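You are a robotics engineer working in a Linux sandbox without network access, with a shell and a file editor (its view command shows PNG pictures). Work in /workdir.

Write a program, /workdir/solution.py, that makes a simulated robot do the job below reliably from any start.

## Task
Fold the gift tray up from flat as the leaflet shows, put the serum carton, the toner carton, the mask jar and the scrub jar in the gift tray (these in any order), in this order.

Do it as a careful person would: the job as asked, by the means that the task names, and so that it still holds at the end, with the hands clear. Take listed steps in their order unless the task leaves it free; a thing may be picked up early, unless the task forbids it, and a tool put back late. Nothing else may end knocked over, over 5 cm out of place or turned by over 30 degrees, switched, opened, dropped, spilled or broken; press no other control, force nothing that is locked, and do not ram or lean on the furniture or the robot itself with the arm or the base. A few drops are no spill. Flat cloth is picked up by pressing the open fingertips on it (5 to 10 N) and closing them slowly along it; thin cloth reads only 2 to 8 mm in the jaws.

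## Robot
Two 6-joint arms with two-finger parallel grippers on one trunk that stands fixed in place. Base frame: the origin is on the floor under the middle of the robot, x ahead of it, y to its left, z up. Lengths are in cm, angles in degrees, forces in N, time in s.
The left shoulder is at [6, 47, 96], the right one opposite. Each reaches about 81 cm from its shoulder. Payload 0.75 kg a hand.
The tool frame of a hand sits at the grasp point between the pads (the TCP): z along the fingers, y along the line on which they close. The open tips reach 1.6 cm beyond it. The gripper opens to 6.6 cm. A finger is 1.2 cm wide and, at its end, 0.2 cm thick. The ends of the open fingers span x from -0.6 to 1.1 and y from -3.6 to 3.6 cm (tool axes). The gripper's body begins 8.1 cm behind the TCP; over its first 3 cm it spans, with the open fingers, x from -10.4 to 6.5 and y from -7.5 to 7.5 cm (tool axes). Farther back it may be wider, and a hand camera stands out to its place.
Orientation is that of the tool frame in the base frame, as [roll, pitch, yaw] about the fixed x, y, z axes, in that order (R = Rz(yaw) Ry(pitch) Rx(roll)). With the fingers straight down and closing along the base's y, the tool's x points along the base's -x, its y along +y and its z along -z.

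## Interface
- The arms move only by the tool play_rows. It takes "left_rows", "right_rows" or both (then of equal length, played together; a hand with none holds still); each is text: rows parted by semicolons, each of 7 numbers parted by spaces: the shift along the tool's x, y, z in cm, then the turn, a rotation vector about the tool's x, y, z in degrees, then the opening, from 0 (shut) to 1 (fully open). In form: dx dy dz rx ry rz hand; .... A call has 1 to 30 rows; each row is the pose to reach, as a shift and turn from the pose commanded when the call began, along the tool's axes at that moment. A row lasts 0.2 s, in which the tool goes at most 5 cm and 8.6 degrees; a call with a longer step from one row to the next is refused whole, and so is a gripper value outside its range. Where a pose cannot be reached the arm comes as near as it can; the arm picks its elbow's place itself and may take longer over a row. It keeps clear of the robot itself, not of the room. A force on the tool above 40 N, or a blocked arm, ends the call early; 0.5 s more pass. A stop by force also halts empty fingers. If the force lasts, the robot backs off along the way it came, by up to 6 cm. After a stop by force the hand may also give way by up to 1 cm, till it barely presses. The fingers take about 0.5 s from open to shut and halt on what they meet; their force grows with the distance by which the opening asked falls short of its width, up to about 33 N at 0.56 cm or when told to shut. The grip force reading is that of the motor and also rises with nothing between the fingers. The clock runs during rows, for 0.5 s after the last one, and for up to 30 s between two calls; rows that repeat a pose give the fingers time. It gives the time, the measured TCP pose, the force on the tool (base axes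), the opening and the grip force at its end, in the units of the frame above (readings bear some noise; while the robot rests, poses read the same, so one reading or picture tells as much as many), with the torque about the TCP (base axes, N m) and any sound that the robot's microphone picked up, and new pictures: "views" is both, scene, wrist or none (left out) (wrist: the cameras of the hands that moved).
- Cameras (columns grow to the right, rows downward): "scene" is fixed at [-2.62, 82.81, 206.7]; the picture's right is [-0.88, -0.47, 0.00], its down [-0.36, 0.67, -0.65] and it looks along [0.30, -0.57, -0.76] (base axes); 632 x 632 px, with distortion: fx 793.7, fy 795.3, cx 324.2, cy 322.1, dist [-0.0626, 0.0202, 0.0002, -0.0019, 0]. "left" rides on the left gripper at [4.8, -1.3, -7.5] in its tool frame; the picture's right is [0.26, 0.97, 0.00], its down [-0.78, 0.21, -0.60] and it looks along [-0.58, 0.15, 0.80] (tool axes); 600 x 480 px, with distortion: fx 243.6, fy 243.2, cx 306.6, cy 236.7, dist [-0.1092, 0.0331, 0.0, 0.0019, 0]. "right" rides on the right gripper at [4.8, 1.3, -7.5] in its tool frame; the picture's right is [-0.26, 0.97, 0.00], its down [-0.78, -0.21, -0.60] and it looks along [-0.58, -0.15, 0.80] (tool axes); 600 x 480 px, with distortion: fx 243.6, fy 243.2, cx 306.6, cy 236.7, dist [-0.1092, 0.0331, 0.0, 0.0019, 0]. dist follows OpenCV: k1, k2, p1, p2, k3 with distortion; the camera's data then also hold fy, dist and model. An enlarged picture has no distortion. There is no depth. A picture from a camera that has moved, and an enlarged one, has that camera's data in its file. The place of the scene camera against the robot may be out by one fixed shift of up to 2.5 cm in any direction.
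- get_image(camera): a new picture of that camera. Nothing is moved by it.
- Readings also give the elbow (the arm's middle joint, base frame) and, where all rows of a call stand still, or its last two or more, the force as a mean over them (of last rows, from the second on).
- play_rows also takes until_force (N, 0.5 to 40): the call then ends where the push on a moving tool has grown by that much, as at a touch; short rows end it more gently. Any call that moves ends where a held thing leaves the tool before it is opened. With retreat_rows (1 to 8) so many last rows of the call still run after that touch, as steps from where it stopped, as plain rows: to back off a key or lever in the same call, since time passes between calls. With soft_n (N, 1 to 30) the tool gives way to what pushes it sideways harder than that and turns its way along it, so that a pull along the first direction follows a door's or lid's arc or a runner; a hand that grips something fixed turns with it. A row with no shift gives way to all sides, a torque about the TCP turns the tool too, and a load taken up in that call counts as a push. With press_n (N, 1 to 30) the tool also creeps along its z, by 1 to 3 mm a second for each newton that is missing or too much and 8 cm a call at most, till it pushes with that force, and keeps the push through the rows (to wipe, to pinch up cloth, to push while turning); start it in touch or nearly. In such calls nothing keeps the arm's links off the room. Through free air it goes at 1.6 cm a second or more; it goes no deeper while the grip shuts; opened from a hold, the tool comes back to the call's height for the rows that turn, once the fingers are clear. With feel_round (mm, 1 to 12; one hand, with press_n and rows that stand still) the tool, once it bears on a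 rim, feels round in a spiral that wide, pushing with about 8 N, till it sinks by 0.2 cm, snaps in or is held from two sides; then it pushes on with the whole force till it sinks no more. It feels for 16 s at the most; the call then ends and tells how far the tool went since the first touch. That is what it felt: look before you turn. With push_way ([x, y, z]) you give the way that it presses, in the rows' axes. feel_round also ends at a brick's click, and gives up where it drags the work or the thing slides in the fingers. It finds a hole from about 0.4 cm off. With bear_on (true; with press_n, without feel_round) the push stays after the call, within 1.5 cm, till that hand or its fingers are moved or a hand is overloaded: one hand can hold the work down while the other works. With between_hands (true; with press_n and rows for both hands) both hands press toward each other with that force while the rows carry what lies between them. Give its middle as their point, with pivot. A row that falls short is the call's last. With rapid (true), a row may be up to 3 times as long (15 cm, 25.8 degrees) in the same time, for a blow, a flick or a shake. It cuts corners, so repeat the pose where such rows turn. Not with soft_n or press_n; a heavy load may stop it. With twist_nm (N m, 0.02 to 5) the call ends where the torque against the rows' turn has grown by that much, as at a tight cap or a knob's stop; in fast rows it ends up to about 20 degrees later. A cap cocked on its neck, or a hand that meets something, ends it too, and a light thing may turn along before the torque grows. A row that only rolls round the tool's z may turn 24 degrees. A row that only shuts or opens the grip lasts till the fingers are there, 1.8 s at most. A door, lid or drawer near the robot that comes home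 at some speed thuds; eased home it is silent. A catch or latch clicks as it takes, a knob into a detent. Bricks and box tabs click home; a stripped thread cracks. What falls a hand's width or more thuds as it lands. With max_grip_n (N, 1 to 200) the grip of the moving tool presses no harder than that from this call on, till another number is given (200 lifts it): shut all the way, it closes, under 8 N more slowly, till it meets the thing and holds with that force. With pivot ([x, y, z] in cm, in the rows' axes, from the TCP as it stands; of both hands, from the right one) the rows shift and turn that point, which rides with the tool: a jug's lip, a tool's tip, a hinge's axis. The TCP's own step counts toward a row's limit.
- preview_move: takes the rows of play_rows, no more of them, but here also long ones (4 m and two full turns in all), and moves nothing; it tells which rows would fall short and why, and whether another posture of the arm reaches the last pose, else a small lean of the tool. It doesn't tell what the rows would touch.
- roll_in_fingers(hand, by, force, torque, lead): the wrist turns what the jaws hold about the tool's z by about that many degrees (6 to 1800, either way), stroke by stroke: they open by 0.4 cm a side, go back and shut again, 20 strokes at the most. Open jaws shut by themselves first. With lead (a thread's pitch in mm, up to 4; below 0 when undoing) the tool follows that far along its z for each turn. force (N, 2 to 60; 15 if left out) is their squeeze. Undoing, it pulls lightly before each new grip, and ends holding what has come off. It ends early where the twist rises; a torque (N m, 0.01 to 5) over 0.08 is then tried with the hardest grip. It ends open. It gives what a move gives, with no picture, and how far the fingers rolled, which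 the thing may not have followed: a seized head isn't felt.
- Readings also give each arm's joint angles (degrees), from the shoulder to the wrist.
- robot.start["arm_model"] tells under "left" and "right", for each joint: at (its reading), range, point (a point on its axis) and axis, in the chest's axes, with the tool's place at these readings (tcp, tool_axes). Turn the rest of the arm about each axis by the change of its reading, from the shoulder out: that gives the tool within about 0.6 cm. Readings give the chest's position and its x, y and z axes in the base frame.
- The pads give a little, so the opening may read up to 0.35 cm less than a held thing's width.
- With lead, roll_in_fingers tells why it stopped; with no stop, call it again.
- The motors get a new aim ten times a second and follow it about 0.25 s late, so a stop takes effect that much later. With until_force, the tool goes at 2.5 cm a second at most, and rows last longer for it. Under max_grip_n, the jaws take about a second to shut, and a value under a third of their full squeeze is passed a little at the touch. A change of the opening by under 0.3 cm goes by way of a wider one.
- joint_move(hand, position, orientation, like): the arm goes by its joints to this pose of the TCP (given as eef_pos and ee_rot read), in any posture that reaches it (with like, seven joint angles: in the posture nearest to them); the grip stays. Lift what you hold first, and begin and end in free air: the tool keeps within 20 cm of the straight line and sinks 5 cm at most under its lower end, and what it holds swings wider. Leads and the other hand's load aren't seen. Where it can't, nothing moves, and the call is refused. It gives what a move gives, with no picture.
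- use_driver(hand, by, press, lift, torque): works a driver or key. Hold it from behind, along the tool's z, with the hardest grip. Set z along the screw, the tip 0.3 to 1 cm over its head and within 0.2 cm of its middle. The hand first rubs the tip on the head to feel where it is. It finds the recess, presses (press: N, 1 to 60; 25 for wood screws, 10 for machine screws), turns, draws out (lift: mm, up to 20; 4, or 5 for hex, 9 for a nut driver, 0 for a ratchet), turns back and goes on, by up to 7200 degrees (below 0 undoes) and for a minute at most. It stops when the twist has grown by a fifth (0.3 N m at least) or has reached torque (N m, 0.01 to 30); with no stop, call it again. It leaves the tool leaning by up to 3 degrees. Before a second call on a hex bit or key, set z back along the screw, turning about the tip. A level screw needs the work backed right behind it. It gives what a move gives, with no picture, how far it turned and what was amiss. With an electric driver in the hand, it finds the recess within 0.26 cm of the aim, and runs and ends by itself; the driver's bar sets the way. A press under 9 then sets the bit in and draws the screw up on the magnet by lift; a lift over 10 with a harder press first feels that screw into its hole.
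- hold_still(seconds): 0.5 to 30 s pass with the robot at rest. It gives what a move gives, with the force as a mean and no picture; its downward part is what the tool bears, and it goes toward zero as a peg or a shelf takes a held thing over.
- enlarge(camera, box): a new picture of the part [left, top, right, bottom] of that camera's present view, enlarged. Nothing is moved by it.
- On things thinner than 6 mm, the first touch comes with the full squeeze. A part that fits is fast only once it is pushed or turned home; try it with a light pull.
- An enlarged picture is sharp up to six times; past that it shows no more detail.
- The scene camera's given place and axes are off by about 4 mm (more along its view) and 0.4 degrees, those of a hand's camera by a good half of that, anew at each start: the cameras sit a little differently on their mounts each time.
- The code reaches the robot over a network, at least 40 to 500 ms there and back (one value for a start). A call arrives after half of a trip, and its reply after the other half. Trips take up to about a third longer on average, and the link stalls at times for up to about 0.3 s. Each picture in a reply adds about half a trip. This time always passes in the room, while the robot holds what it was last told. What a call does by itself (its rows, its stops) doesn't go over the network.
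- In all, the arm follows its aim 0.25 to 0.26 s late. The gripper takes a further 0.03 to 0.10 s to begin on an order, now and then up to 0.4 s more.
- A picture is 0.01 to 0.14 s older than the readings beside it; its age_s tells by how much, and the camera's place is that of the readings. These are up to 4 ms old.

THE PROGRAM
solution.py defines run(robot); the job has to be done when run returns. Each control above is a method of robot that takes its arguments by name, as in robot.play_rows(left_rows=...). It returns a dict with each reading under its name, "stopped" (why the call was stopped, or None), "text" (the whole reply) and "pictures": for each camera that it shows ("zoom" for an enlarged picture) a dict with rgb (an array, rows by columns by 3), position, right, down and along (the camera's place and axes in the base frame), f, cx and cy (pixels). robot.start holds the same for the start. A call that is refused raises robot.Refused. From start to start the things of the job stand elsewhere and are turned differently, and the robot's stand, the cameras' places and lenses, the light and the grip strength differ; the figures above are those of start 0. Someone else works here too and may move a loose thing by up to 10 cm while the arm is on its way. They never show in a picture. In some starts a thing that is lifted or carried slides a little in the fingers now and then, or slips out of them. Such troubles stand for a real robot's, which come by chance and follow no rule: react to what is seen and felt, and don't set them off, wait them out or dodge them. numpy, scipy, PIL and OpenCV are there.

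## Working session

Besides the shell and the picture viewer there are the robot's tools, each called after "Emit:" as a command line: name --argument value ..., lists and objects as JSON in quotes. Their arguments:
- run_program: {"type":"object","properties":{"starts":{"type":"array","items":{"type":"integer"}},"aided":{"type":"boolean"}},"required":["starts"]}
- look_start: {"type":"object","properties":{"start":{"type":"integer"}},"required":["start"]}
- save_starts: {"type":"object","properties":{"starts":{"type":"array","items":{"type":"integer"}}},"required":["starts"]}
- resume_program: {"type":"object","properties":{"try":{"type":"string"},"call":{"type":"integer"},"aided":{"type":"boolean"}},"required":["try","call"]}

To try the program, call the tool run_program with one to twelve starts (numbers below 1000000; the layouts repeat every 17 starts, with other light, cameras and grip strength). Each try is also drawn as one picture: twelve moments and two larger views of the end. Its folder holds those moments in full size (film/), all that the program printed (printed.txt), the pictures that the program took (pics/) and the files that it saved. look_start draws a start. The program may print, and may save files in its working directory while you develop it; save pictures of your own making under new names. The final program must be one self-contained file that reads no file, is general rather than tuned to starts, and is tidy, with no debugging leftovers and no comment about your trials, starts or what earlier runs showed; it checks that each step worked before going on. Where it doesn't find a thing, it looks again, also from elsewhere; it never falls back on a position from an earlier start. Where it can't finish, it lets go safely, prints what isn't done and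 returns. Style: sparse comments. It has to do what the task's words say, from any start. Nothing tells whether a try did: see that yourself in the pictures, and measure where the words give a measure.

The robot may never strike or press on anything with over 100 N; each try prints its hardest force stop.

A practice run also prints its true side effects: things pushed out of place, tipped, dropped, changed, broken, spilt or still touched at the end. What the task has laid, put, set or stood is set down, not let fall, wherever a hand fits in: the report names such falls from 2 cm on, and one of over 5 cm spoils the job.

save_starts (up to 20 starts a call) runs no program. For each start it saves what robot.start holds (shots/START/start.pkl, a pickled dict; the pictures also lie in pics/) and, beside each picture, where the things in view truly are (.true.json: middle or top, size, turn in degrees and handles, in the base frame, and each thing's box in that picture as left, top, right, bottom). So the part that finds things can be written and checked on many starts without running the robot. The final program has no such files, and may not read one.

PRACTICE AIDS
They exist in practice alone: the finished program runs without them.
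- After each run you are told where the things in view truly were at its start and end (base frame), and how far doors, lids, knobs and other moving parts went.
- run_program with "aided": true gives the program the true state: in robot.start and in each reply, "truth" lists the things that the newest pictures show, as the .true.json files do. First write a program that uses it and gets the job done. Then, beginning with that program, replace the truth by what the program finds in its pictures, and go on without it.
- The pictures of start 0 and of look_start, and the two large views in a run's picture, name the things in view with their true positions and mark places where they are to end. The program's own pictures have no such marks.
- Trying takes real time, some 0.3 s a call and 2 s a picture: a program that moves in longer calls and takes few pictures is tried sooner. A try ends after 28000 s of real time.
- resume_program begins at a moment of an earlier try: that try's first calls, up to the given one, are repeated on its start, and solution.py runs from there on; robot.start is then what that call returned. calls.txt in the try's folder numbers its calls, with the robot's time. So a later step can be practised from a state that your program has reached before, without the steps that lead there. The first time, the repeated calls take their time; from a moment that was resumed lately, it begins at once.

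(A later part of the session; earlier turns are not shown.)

View /workdir/runs/099_start1018/film.png

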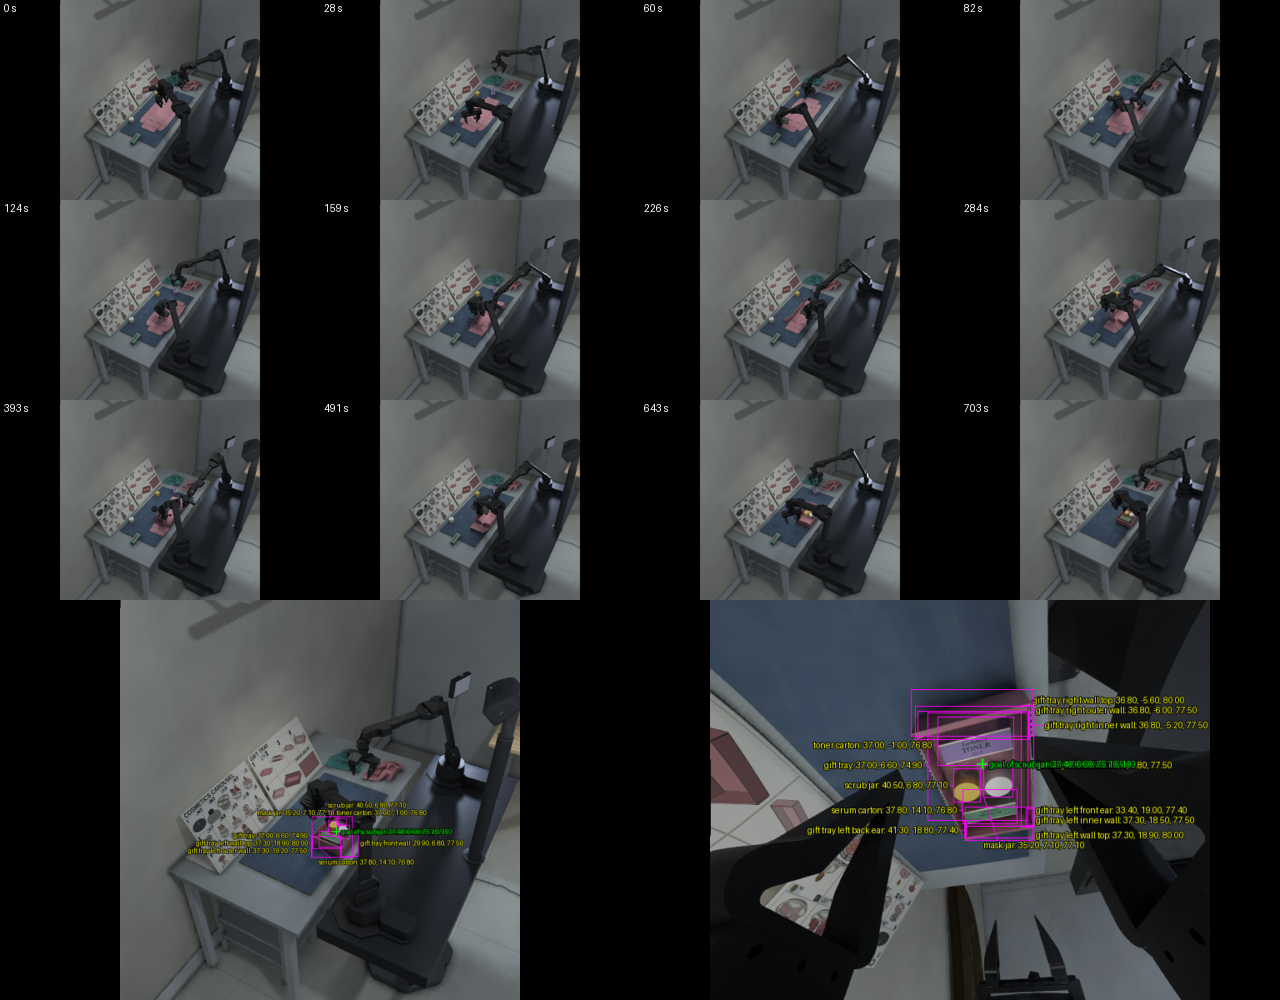

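Emit:
run_program --starts '[1021,1022,1023,1024,1025]'

```text
start 1021: the program ran to its end; ended at 635 s after 373 calls; force stops 0; side effects: none; picture: runs/100_start1021/film.png
truly, at the start (base frame, cm): gift tray middle [45.1, 3.4, 74.9], turned -89.0 degrees; serum carton middle [58.5, 36.5, 76.5], turned -46.0 degrees; gift tray inside top [45.5, 3.4, 75.1], turned -89.0 degrees; toner carton middle [59.5, -27.9, 76.5], turned -76.0 degrees; mask jar middle [46.7, 41.1, 76.4], turned -160.0 degrees; scrub jar middle [34.1, -22.1, 76.8], turned 171.0 degrees; gift tray right front ear middle [35.8, -12.2, 74.9], turned to 0.0 degrees (shut 90.0, open 0.0); gift tray left front ear middle [35.2, 18.7, 74.9], turned to 0.0 degrees (shut 90.0, open 0.0); gift tray right wall top middle [45.4, -14.6, 74.9], turned to 0.0 degrees (shut 90.0, open 0.0); gift tray right outer wall middle [45.3, -11.7, 74.9], turned to 0.0 degrees (shut 90.0, open 0.0); gift tray right inner wall middle [45.5, -17.4, 74.9], turned to 0.0 degrees (shut 90.0, open 0.0); gift tray left outer wall middle [44.8, 18.6, 74.9], turned to 0.0 degrees (shut 90.0, open 0.0); gift tray left wall top middle [44.8, 21.5, 74.9], turned to -0.0 degrees (shut 90.0, open 0.0); gift tray left inner wall middle [44.7, 24.3, 74.9], turned to -0.0 degrees (shut 90.0, open 0.0); gift tray front wall middle [35.4, 3.2, 74.9], turned to 0.0 degrees (shut 90.0, open 0.0); gift tray right back ear middle [54.9, -11.8, 74.9], turned to 0.0 degrees (shut 90.0, open 0.0)
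truly, at the end (base frame, cm): gift tray middle [40.1, 3.4, 74.9], turned -90.0 degrees; serum carton middle [40.3, 10.7, 76.8], turned 1.0 degrees; gift tray inside top [40.5, 3.4, 75.1], turned -90.0 degrees; toner carton middle [39.9, -3.9, 76.8], turned 2.0 degrees; mask jar middle [42.8, 3.2, 77.1], turned -158.0 degrees; scrub jar middle [36.8, 3.6, 77.1], turned 171.0 degrees; gift tray right wall top middle [40.1, -8.9, 80.0], turned to 93.4 degrees (shut 90.0, open 0.0); gift tray left wall top middle [40.1, 15.7, 80.0], turned to 92.9 degrees (shut 90.0, open 0.0); gift tray right outer wall middle [40.1, -9.2, 77.5], turned to 89.5 degrees (shut 90.0, open 0.0); gift tray right inner wall middle [40.1, -8.5, 77.5], turned to 85.8 degrees (shut 90.0, open 0.0); gift tray left outer wall middle [40.1, 16.0, 77.5], turned to 89.5 degrees (shut 90.0, open 0.0); gift tray left inner wall middle [40.1, 15.3, 77.5], turned to 86.3 degrees (shut 90.0, open 0.0); gift tray front wall middle [33.0, 3.4, 77.5], turned to 91.4 degrees (shut 90.0, open 0.0); gift tray back wall middle [47.2, 3.4, 77.5], turned to 90.2 degrees (shut 90.0, open 0.0); blue work board middle [47.1, 3.5, 74.4], turned -89.0 degrees; pink face cloth middle [38.7, -44.6, 76.0]
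truly, parts that move: gift tray right front ear turns from 90 (shut) to 0 (open) degrees: 0 at the start, -71 to 168.3 on the way, 89.6 at the end; gift tray left front ear turns from 90 (shut) to 0 (open) degrees: 0 at the start, -71 to 172 on the way, 89.6 at the end; gift tray right wall top turns from 90 (shut) to 0 (open) degrees: 0 at the start, 0 to 99.4 on the way, 93.4 at the end; gift tray right outer wall turns from 90 (shut) to 0 (open) degrees: 0 at the start, 0 to 90.5 on the way, 89.5 at the end; gift tray right inner wall turns from 90 (shut) to 0 (open) degrees: 0 at the start, 0 to 109.2 on the way, 85.8 at the end; gift tray left outer wall turns from 90 (shut) to 0 (open) degrees: 0 at the start, 0 to 90.5 on the way, 89.5 at the end; gift tray left wall top turns from 90 (shut) to 0 (open) degrees: -0 at the start, -0 to 99.5 on the way, 92.9 at the end; gift tray left inner wall turns from 90 (shut) to 0 (open) degrees: -0 at the start, -0 to 107.7 on the way, 86.3 at the end
The tray is folded and packed.

start 1022: the program ran to its end; ended at 684 s after 364 calls; force stops 0; side effects: none; picture: runs/100_start1022/film.png
truly, at the start (base frame, cm): gift tray middle [50.0, 5.8, 74.9], turned -90.0 degrees; serum carton middle [64.5, 36.3, 76.5], turned -25.0 degrees; gift tray inside top [50.4, 5.8, 75.1], turned -90.0 degrees; toner carton middle [62.3, -28.4, 76.5], turned 155.0 degrees; mask jar middle [52.9, 42.6, 76.6], turned 169.0 degrees; scrub jar middle [38.5, -29.7, 76.8], turned 110.0 degrees; gift tray right front ear middle [40.4, -9.6, 74.9], turned to 0.0 degrees (shut 90.0, open 0.0); gift tray left front ear middle [40.4, 21.2, 74.9], turned to 0.0 degrees (shut 90.0, open 0.0); gift tray right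 wall top middle [50.0, -12.2, 74.9], turned to -0.0 degrees (shut 90.0, open 0.0); gift tray right outer wall middle [50.0, -9.4, 74.9], turned to 0.0 degrees (shut 90.0, open 0.0); gift tray right inner wall middle [50.0, -15.1, 74.9], turned to -0.0 degrees (shut 90.0, open 0.0); gift tray left wall top middle [50.0, 23.8, 74.9], turned to -0.0 degrees (shut 90.0, open 0.0); gift tray left outer wall middle [50.0, 20.9, 74.9], turned to 0.0 degrees (shut 90.0, open 0.0); gift tray left inner wall middle [50.0, 26.7, 74.9], turned to -0.0 degrees (shut 90.0, open 0.0); gift tray front wall middle [40.3, 5.8, 74.9], turned to -0.0 degrees (shut 90.0, open 0.0); gift tray left back ear middle [59.6, 21.2, 74.9], turned to 0.0 degrees (shut 90.0, open 0.0)
truly, at the end (base frame, cm): gift tray middle [40.0, 4.3, 74.9], turned -92.0 degrees; serum carton middle [40.2, 10.9, 76.8], turned -3.0 degrees; gift tray inside top [40.4, 4.3, 75.1], turned -92.0 degrees; toner carton middle [40.0, -3.4, 76.8], turned 176.0 degrees; mask jar middle [42.5, 3.6, 77.1], turned 167.0 degrees; scrub jar middle [37.7, 4.4, 77.1], turned 127.0 degrees; gift tray left wall top middle [40.4, 16.6, 80.0], turned to 93.6 degrees (shut 90.0, open 0.0); gift tray right wall top middle [39.6, -8.0, 80.0], turned to 92.6 degrees (shut 90.0, open 0.0); gift tray left outer wall middle [40.4, 16.9, 77.5], turned to 89.5 degrees (shut 90.0, open 0.0); gift tray right outer wall middle [39.6, -8.3, 77.5], turned to 89.4 degrees (shut 90.0, open 0.0); gift tray left inner wall middle [40.4, 16.2, 77.5], turned to 85.6 degrees (shut 90.0, open 0.0); gift tray right inner wall middle [39.6, -7.6, 77.5], turned to 86.6 degrees (shut 90.0, open 0.0); gift tray left front ear middle [36.4, 16.7, 77.5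], turned to 89.6 degrees (shut 90.0, open 0.0); gift tray right front ear middle [35.5, -7.8, 77.5], turned to 89.6 degrees (shut 90.0, open 0.0); gift tray front wall middle [32.8, 4.5, 77.5], turned to 88.4 degrees (shut 90.0, open 0.0); gift tray back wall middle [47.1, 4.0, 77.5], turned to 89.9 degrees (shut 90.0, open 0.0)
truly, parts that move: gift tray right front ear turns from 90 (shut) to 0 (open) degrees: 0 at the start, -35.6 to 168.5 on the way, 89.6 at the end; gift tray left front ear turns from 90 (shut) to 0 (open) degrees: 0 at the start, -35.6 to 172 on the way, 89.6 at the end; gift tray right wall top turns from 90 (shut) to 0 (open) degrees: -0 at the start, -0 to 99.1 on the way, 92.6 at the end; gift tray right outer wall turns from 90 (shut) to 0 (open) degrees: 0 at the start, 0 to 90.5 on the way, 89.4 at the end; gift tray right inner wall turns from 90 (shut) to 0 (open) degrees: -0 at the start, -0 to 110.5 on the way, 86.6 at the end; gift tray left wall top turns from 90 (shut) to 0 (open) degrees: -0 at the start, -0.1 to 99.7 on the way, 93.6 at the end; gift tray left outer wall turns from 90 (shut) to 0 (open) degrees: 0 at the start, 0 to 90.5 on the way, 89.5 at the end; gift tray left inner wall turns from 90 (shut) to 0 (open) degrees: -0 at the start, -0 to 110.2 on the way, 85.6 at the end
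The tray is folded and packed.

start 1023: the program ran to its end; ended at 817 s after 461 calls; force stops 0; side effects: none; picture: runs/100_start1023/film.png
truly, at the start (base frame, cm): gift tray middle [50.0, -3.4, 74.9], turned -91.0 degrees; serum carton middle [67.0, 19.7, 76.5], turned 68.0 degrees; toner carton middle [61.4, -32.9, 76.5], turned 122.0 degrees; mask jar middle [41.1, 29.2, 76.8], turned 154.0 degrees; scrub jar middle [37.3, -32.6, 76.8], turned -24.0 degrees; gift tray left front ear middle [40.7, 12.2, 74.9], turned to 0.0 degrees (shut 90.0, open 0.0); gift tray right front ear middle [40.1, -18.6, 74.9], turned to 0.0 degrees (shut 90.0, open 0.0); gift tray right wall top middle [49.6, -21.4, 74.9], turned to 0.0 degrees (shut 90.0, open 0.0); gift tray right outer wall middle [49.7, -18.6, 74.9], turned to 0.0 degrees (shut 90.0, open 0.0); gift tray right inner wall middle [49.5, -24.3, 74.9], turned to 0.0 degrees (shut 90.0, open 0.0); gift tray left wall top middle [50.4, 14.6, 74.9], turned to 0.0 degrees (shut 90.0, open 0.0); gift tray left outer wall middle [50.3, 11.7, 74.9], turned to 0.0 degrees (shut 90.0, open 0.0); gift tray left inner wall middle [50.4, 17.5, 74.9], turned to 0.0 degrees (shut 90.0, open 0.0); gift tray front wall middle [40.3, -3.2, 74.9], turned to 0.0 degrees (shut 90.0, open 0.0); gift tray right back ear middle [59.2, -19.0, 74.9], turned to 0.0 degrees (shut 90.0, open 0.0); blue work board middle [52.0, -3.5, 74.4], turned -91.0 degrees
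truly, at the end (base frame, cm): gift tray middle [41.2, -3.0, 74.9], turned -91.0 degrees; serum carton middle [41.5, 4.6, 76.8], turned -2.0 degrees; gift tray inside top [41.6, -3.0, 75.1], turned -91.0 degrees; toner carton middle [41.2, -10.3, 76.8], turned 180.0 degrees; mask jar middle [38.8, -2.8, 77.1], turned 153.0 degrees; scrub jar middle [44.3, -3.1, 77.1], turned -28.0 degrees; gift tray right wall top middle [40.9, -15.3, 80.0], turned to 93.0 degrees (shut 90.0, open 0.0); gift tray left wall top middle [41.4, 9.3, 80.0], turned to 92.9 degrees (shut 90.0, open 0.0); gift tray right outer wall middle [40.9, -15.6, 77.5], turned to 89.5 degrees (shut 90.0, open 0.0); gift tray left outer wall middle [41.4, 9.6, 77.5], turned to 89.5 degrees (shut 90.0, open 0.0); gift tray right inner wall middle [41.0, -14.9, 77.5], turned to 86.2 degrees (shut 90.0, open 0.0); gift tray left inner wall middle [41.4, 8.9, 77.5], turned to 86.3 degrees (shut 90.0, open 0.0); gift tray front wall middle [34.1, -2.9, 77.5], turned to 91.4 degrees (shut 90.0, open 0.0); gift tray back wall middle [48.3, -3.1, 77.5], turned to 89.5 degrees (shut 90.0, open 0.0); blue work board middle [52.1, -3.5, 74.4], turned -91.0 degrees; pink face cloth middle [43.7, -54.6, 76.0]
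truly, parts that move: gift tray left front ear turns from 90 (shut) to 0 (open) degrees: 0 at the start, -74.7 to 172 on the way, 89.6 at the end; gift tray right front ear turns from 90 (shut) to 0 (open) degrees: 0 at the start, -74.7 to 169 on the way, 89.6 at the end; gift tray right wall top turns from 90 (shut) to 0 (open) degrees: 0 at the start, -0.1 to 99.7 on the way, 93 at the end; gift tray right outer wall turns from 90 (shut) to 0 (open) degrees: 0 at the start, 0 to 90.5 on the way, 89.5 at the end; gift tray right inner wall turns from 90 (shut) to 0 (open) degrees: 0 at the start, 0 to 110.6 on the way, 86.2 at the end; gift tray left wall top turns from 90 (shut) to 0 (open) degrees: 0 at the start, -0.1 to 99.8 on the way, 92.9 at the end; gift tray left outer wall turns from 90 (shut) to 0 (open) degrees: 0 at the start, 0 to 90.5 on the way, 89.5 at the end; gift tray left inner wall turns from 90 (shut) to 0 (open) degrees: 0 at the start, 0 to 110.4 on the way, 86.3 at the end
The tray is folded and packed.

start 1024: the program ran to its end; ended at 597 s after 344 calls; force stops 0; side effects: none; picture: runs/100_start1024/film.png
truly, at the start (base frame, cm): gift tray middle [39.2, 6.1, 74.9], turned -88.0 degrees; serum carton middle [29.0, 41.6, 76.5], turned 84.0 degrees; gift tray inside top [39.6, 6.1, 75.1], turned -88.0 degrees; toner carton middle [32.0, -27.8, 76.5], turned -112.0 degrees; mask jar middle [55.9, 26.7, 76.8], turned 121.0 degrees; scrub jar middle [57.7, -3.8, 76.8], turned -161.0 degrees; gift tray left outer wall middle [38.8, 21.3, 74.9], turned to 0.0 degrees (shut 90.0, open 0.0); gift tray left wall top middle [38.8, 24.2, 74.9], turned to 0.0 degrees (shut 90.0, open 0.0); gift tray left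 inner wall middle [38.7, 27.0, 74.9], turned to 0.0 degrees (shut 90.0, open 0.0); gift tray left front ear middle [29.2, 21.3, 74.9], turned to 0.0 degrees (shut 90.0, open 0.0); gift tray left back ear middle [48.4, 21.8, 74.9], turned to 0.0 degrees (shut 90.0, open 0.0); blue work board middle [41.2, 6.2, 74.4], turned -88.0 degrees; gift tray front wall middle [29.5, 5.9, 74.9], turned to 0.0 degrees (shut 90.0, open 0.0); gift tray right front ear middle [30.1, -9.5, 74.9], turned to 0.0 degrees (shut 90.0, open 0.0); gift tray back wall middle [48.9, 6.4, 74.9], turned to 0.0 degrees (shut 90.0, open 0.0); gift tray right outer wall middle [39.6, -9.0, 74.9], turned to 0.0 degrees (shut 90.0, open 0.0)
truly, at the end (base frame, cm): gift tray middle [37.7, 6.0, 74.9], turned -83.0 degrees; serum carton middle [37.1, 12.7, 76.8], turned 6.0 degrees; gift tray inside top [38.1, 6.0, 75.1], turned -83.0 degrees; toner carton middle [39.1, -0.9, 76.8], turned -173.0 degrees; mask jar middle [41.0, 5.8, 77.1], turned 128.0 degrees; scrub jar middle [35.8, 6.2, 77.1], turned -152.0 degrees; gift tray right wall top middle [39.2, -6.2, 80.0], turned to 94.0 degrees (shut 90.0, open 0.0); gift tray left wall top middle [36.3, 18.1, 80.0], turned to 93.7 degrees (shut 90.0, open 0.0); gift tray right outer wall middle [39.2, -6.6, 77.5], turned to 89.5 degrees (shut 90.0, open 0.0); gift tray right inner wall middle [39.1, -5.9, 77.5], turned to 85.2 degrees (shut 90.0, open 0.0); gift tray left outer wall middle [36.3, 18.5, 77.5], turned to 89.5 degrees (shut 90.0, open 0.0); gift tray left inner wall middle [36.4, 17.8, 77.5], turned to 85.5 degrees (shut 90.0, open 0.0); gift tray front wall middle [30.7, 5.1, 77.5], turned to 91.4 degrees (shut 90.0, open 0.0);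 gift tray back wall middle [44.8, 6.8, 77.5], turned to 90.9 degrees (shut 90.0, open 0.0); blue work board middle [41.3, 6.2, 74.4], turned -88.0 degrees; leaflet middle [74.8, -16.7, 87.3], turned -90.0 degrees
truly, parts that move: gift tray left outer wall turns from 90 (shut) to 0 (open) degrees: 0 at the start, 0 to 90.5 on the way, 89.5 at the end; gift tray left wall top turns from 90 (shut) to 0 (open) degrees: 0 at the start, 0 to 99.5 on the way, 93.7 at the end; gift tray left inner wall turns from 90 (shut) to 0 (open) degrees: 0 at the start, 0 to 109.4 on the way, 85.5 at the end; gift tray left front ear turns from 90 (shut) to 0 (open) degrees: 0 at the start, -74.4 to 172 on the way, 89.6 at the end; gift tray left back ear turns from 90 (shut) to 0 (open) degrees: 0 at the start, -78.9 to 163.4 on the way, 89.6 at the end; gift tray front wall turns from 90 (shut) to 0 (open) degrees: 0 at the start, 0 to 159.6 on the way, 91.4 at the end; gift tray right front ear turns from 90 (shut) to 0 (open) degrees: 0 at the start, -74.4 to 167.7 on the way, 89.6 at the end; gift tray back wall turns from 90 (shut) to 0 (open) degrees: 0 at the start, -0.1 to 161.5 on the way, 90.9 at the end
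The tray is folded and packed.

start 1025: the program ran to its end; ended at 615 s after 343 calls; force stops 0; side effects: none; picture: runs/100_start1025/film.png
truly, at the start (base frame, cm): gift tray middle [39.6, -3.1, 74.9], turned -91.0 degrees; serum carton middle [40.7, 34.6, 76.2], turned -3.0 degrees; gift tray inside top [40.0, -3.2, 75.1], turned -91.0 degrees; toner carton middle [56.2, -12.9, 76.5], turned -84.0 degrees; mask jar middle [52.8, 22.7, 76.8], turned 162.0 degrees; scrub jar middle [43.4, -34.9, 76.8], turned 140.0 degrees; gift tray right outer wall middle [39.4, -18.3, 74.9], turned to 0.0 degrees (shut 90.0, open 0.0); gift tray right wall top middle [39.4, -21.2, 74.9], turned to -0.0 degrees (shut 90.0, open 0.0); gift tray right inner wall middle [39.3, -24.0, 74.9], turned to -0.0 degrees (shut 90.0, open 0.0); gift tray right front ear middle [29.8, -18.4, 74.9], turned to 0.0 degrees (shut 90.0, open 0.0); gift tray left inner wall middle [40.0, 17.7, 74.9], turned to -0.0 degrees (shut 90.0, open 0.0); gift tray left wall top middle [39.9, 14.9, 74.9], turned to -0.0 degrees (shut 90.0, open 0.0); gift tray left outer wall middle [39.9, 12.0, 74.9], turned to 0.0 degrees (shut 90.0, open 0.0); gift tray right back ear middle [49.0, -18.7, 74.9], turned to 0.0 degrees (shut 90.0, open 0.0); gift tray left front ear middle [30.3, 12.4, 74.9], turned to 0.0 degrees (shut 90.0, open 0.0); blue work board middle [41.6, -3.2, 74.4], turned -91.0 degrees
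truly, at the end (base frame, cm): gift tray middle [40.5, -3.3, 74.9], turned -91.0 degrees; serum carton middle [40.6, 4.0, 76.8], turned -2.0 degrees; gift tray inside top [40.9, -3.3, 75.1], turned -91.0 degrees; toner carton middle [40.8, -10.2, 76.8], turned 178.0 degrees; mask jar middle [37.7, -3.1, 77.1], turned 165.0 degrees; scrub jar middle [43.5, -2.9, 77.1], turned 139.0 degrees; gift tray right wall top middle [40.2, -15.5, 80.0], turned to 92.7 degrees (shut 90.0, open 0.0); gift tray left wall top middle [40.8, 9.0, 80.0], turned to 93.3 degrees (shut 90.0, open 0.0); gift tray right outer wall middle [40.2, -15.9, 77.5], turned to 89.5 degrees (shut 90.0, open 0.0); gift tray right inner wall middle [40.2, -15.2, 77.5], turned to 86.5 degrees (shut 90.0, open 0.0); gift tray left outer wall middle [40.8, 9.3, 77.5], turned to 89.5 degrees (shut 90.0, open 0.0); gift tray left inner wall middle [40.8, 8.6, 77.5], turned to 85.9 degrees (shut 90.0, open 0.0); gift tray left back ear middle [44.8, 8.9, 77.4], turned to 89.6 degrees (shut 90.0, open 0.0); gift tray front wall middle [33.4, -3.1, 77.5], turned to 91.4 degrees (shut 90.0, open 0.0); gift tray back wall middle [47.7, -3.4, 77.5], turned to 90.1 degrees (shut 90.0, open 0.0); blue work board middle [41.7, -3.2, 74.4], turned -91.0 degrees
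truly, parts that move: gift tray right outer wall turns from 90 (shut) to 0 (open) degrees: 0 at the start, 0 to 90.5 on the way, 89.5 at the end; gift tray right wall top turns from 90 (shut) to 0 (open) degrees: -0 at the start, -0 to 100.3 on the way, 92.7 at the end; gift tray right inner wall turns from 90 (shut) to 0 (open) degrees: -0 at the start, -0 to 110.7 on the way, 86.5 at the end; gift tray right front ear turns from 90 (shut) to 0 (open) degrees: 0 at the start, -75.2 to 169.6 on the way, 89.6 at the end; gift tray left inner wall turns from 90 (shut) to 0 (open) degrees: -0 at the start, -0 to 109.7 on the way, 85.9 at the end; gift tray left wall top turns from 90 (shut) to 0 (open) degrees: -0 at the start, -0 to 99.4 on the way, 93.3 at the end; gift tray left outer wall turns from 90 (shut) to 0 (open) degrees: 0 at the start, 0 to 90.5 on the way, 89.5 at the end; gift tray right back ear turns from 90 (shut) to 0 (open) degrees: 0 at the start, -78.8 to 166.7 on the way, 89.6 at the end
The tray is folded and packed.
```

```bash
cd /workdir; python3 -c "
from PIL import Image, ImageDraw
import glob
fs=sorted(glob.glob('runs/099_start*/film.png'))+sorted(glob.glob('runs/100_start*/film.png'))
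W,H=375,300
M=Image.new('RGB',(W*5,H*4))
for i,f in enumerate(fs):
    im=Image.open(f).convert('RGB').crop((710,600,1210,1000)).resize((W,H))
    ImageDraw.Draw(im).text((4,4),f.split('/')[1],fill=(255,255,255))
    M.paste(im,((i%5)*W,(i//5)*H))
M.save('dev/ends_final.png')
"; for d in runs/099_start* runs/100_start*; do echo "== $d: $(tr '\n' '|' < $d/printed.txt)"; cmp -s $d/solution.py solution.py || echo DIFFERENT; done
```

```text
== runs/099_start1009: The tray is folded and packed.|
== runs/099_start1010: the scrub jar is not where it was|The tray is folded and packed.|
== runs/099_start1011: The tray is folded and packed.|
== runs/099_start1012: the mask jar is not in the jaws|the mask jar is not where it was|The tray is folded and packed.|
== runs/099_start1013: The tray is folded and packed.|
== runs/099_start1014: The tray is folded and packed.|
== runs/099_start1015: The tray is folded and packed.|
== runs/099_start1016: The tray is folded and packed.|
== runs/099_start1017: The tray is folded and packed.|
== runs/099_start1018: the right hand cannot reach [53.2 -2.7 84.9]|the right hand cannot reach [52.6 -2.5 87.9]|The tray is folded and packed.|
== runs/099_start1019: the scrub jar is not where it was|The tray is folded and packed.|
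== runs/099_start1020: The tray is folded and packed.|
== runs/100_start1021: The tray is folded and packed.|
== runs/100_start1022: The tray is folded and packed.|
== runs/100_start1023: The tray is folded and packed.|
== runs/100_start1024: The tray is folded and packed.|
== runs/100_start1025: The tray is folded and packed.|
```

View /workdir/dev/ends_final.png

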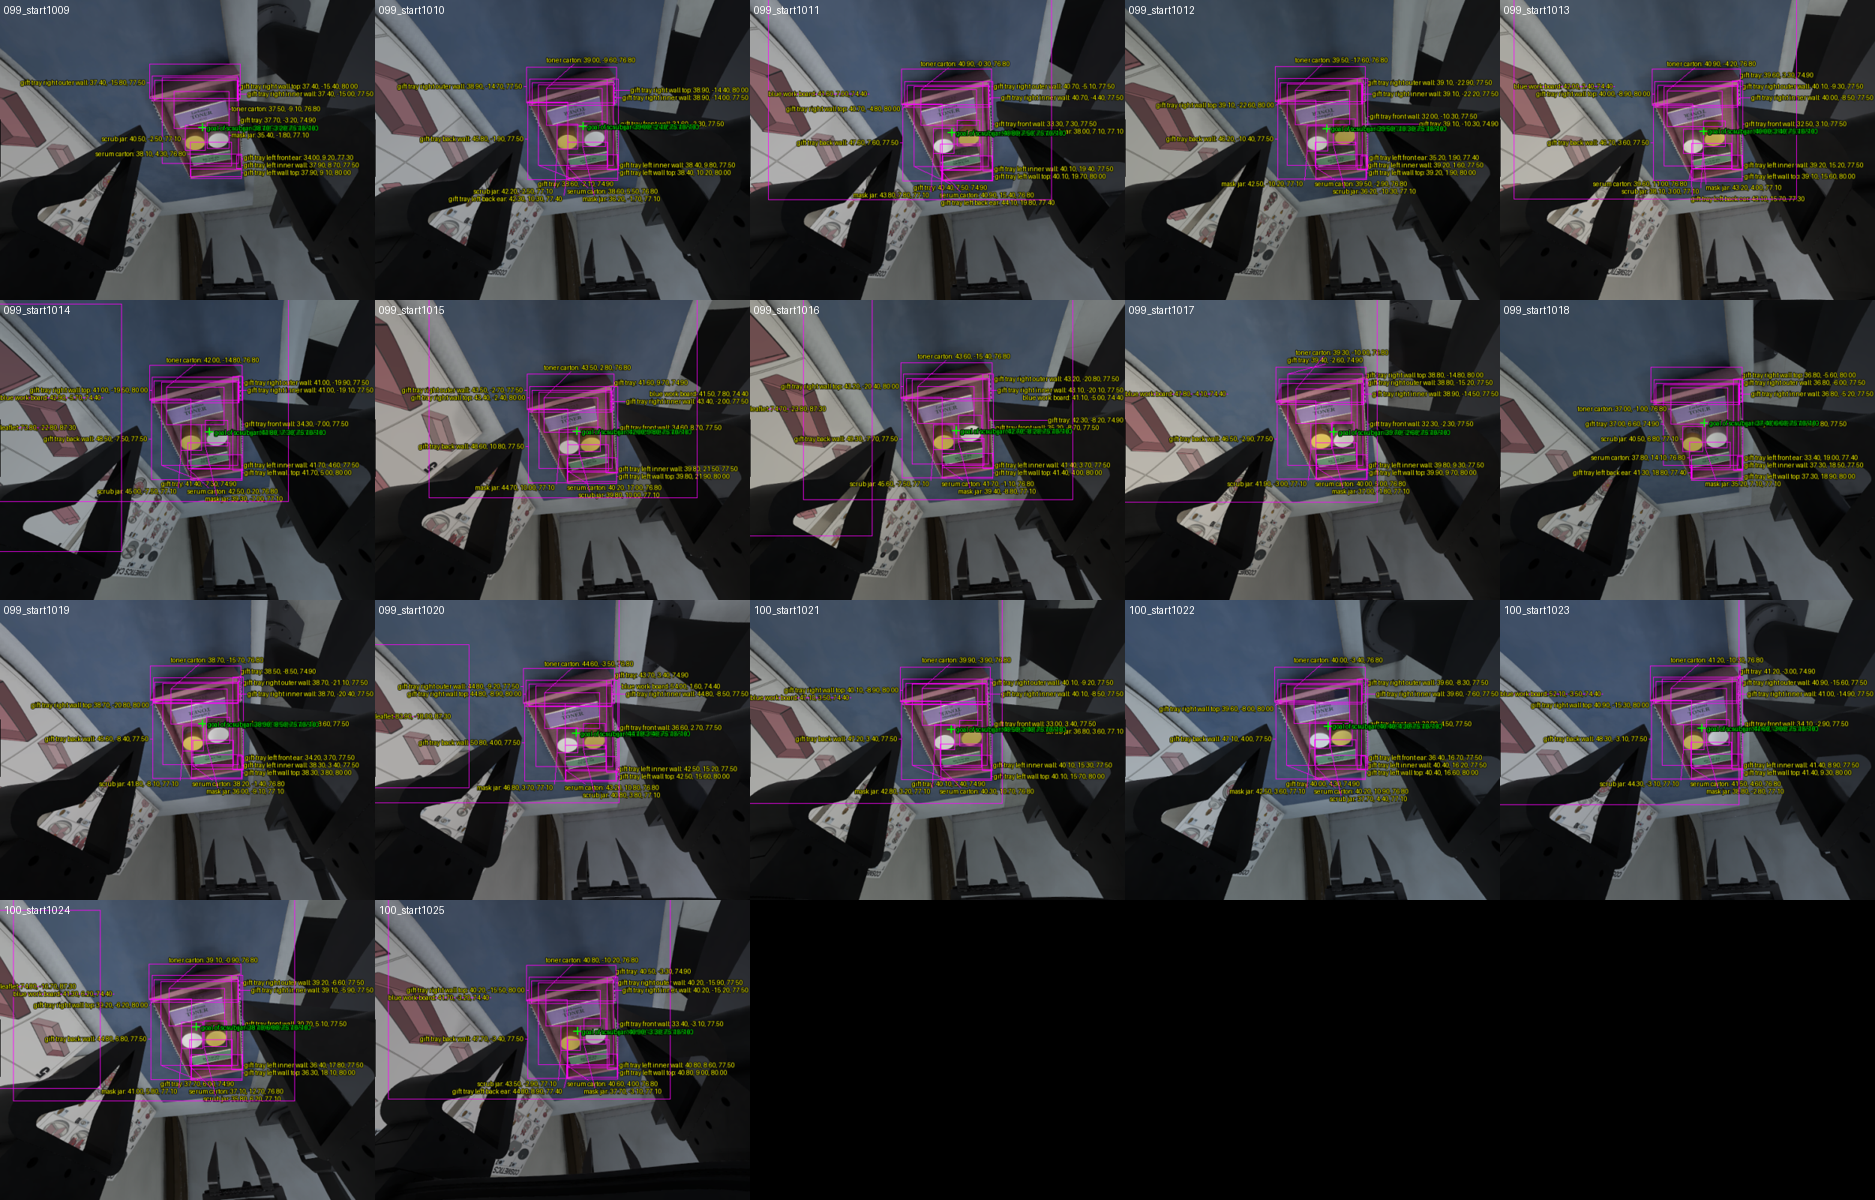

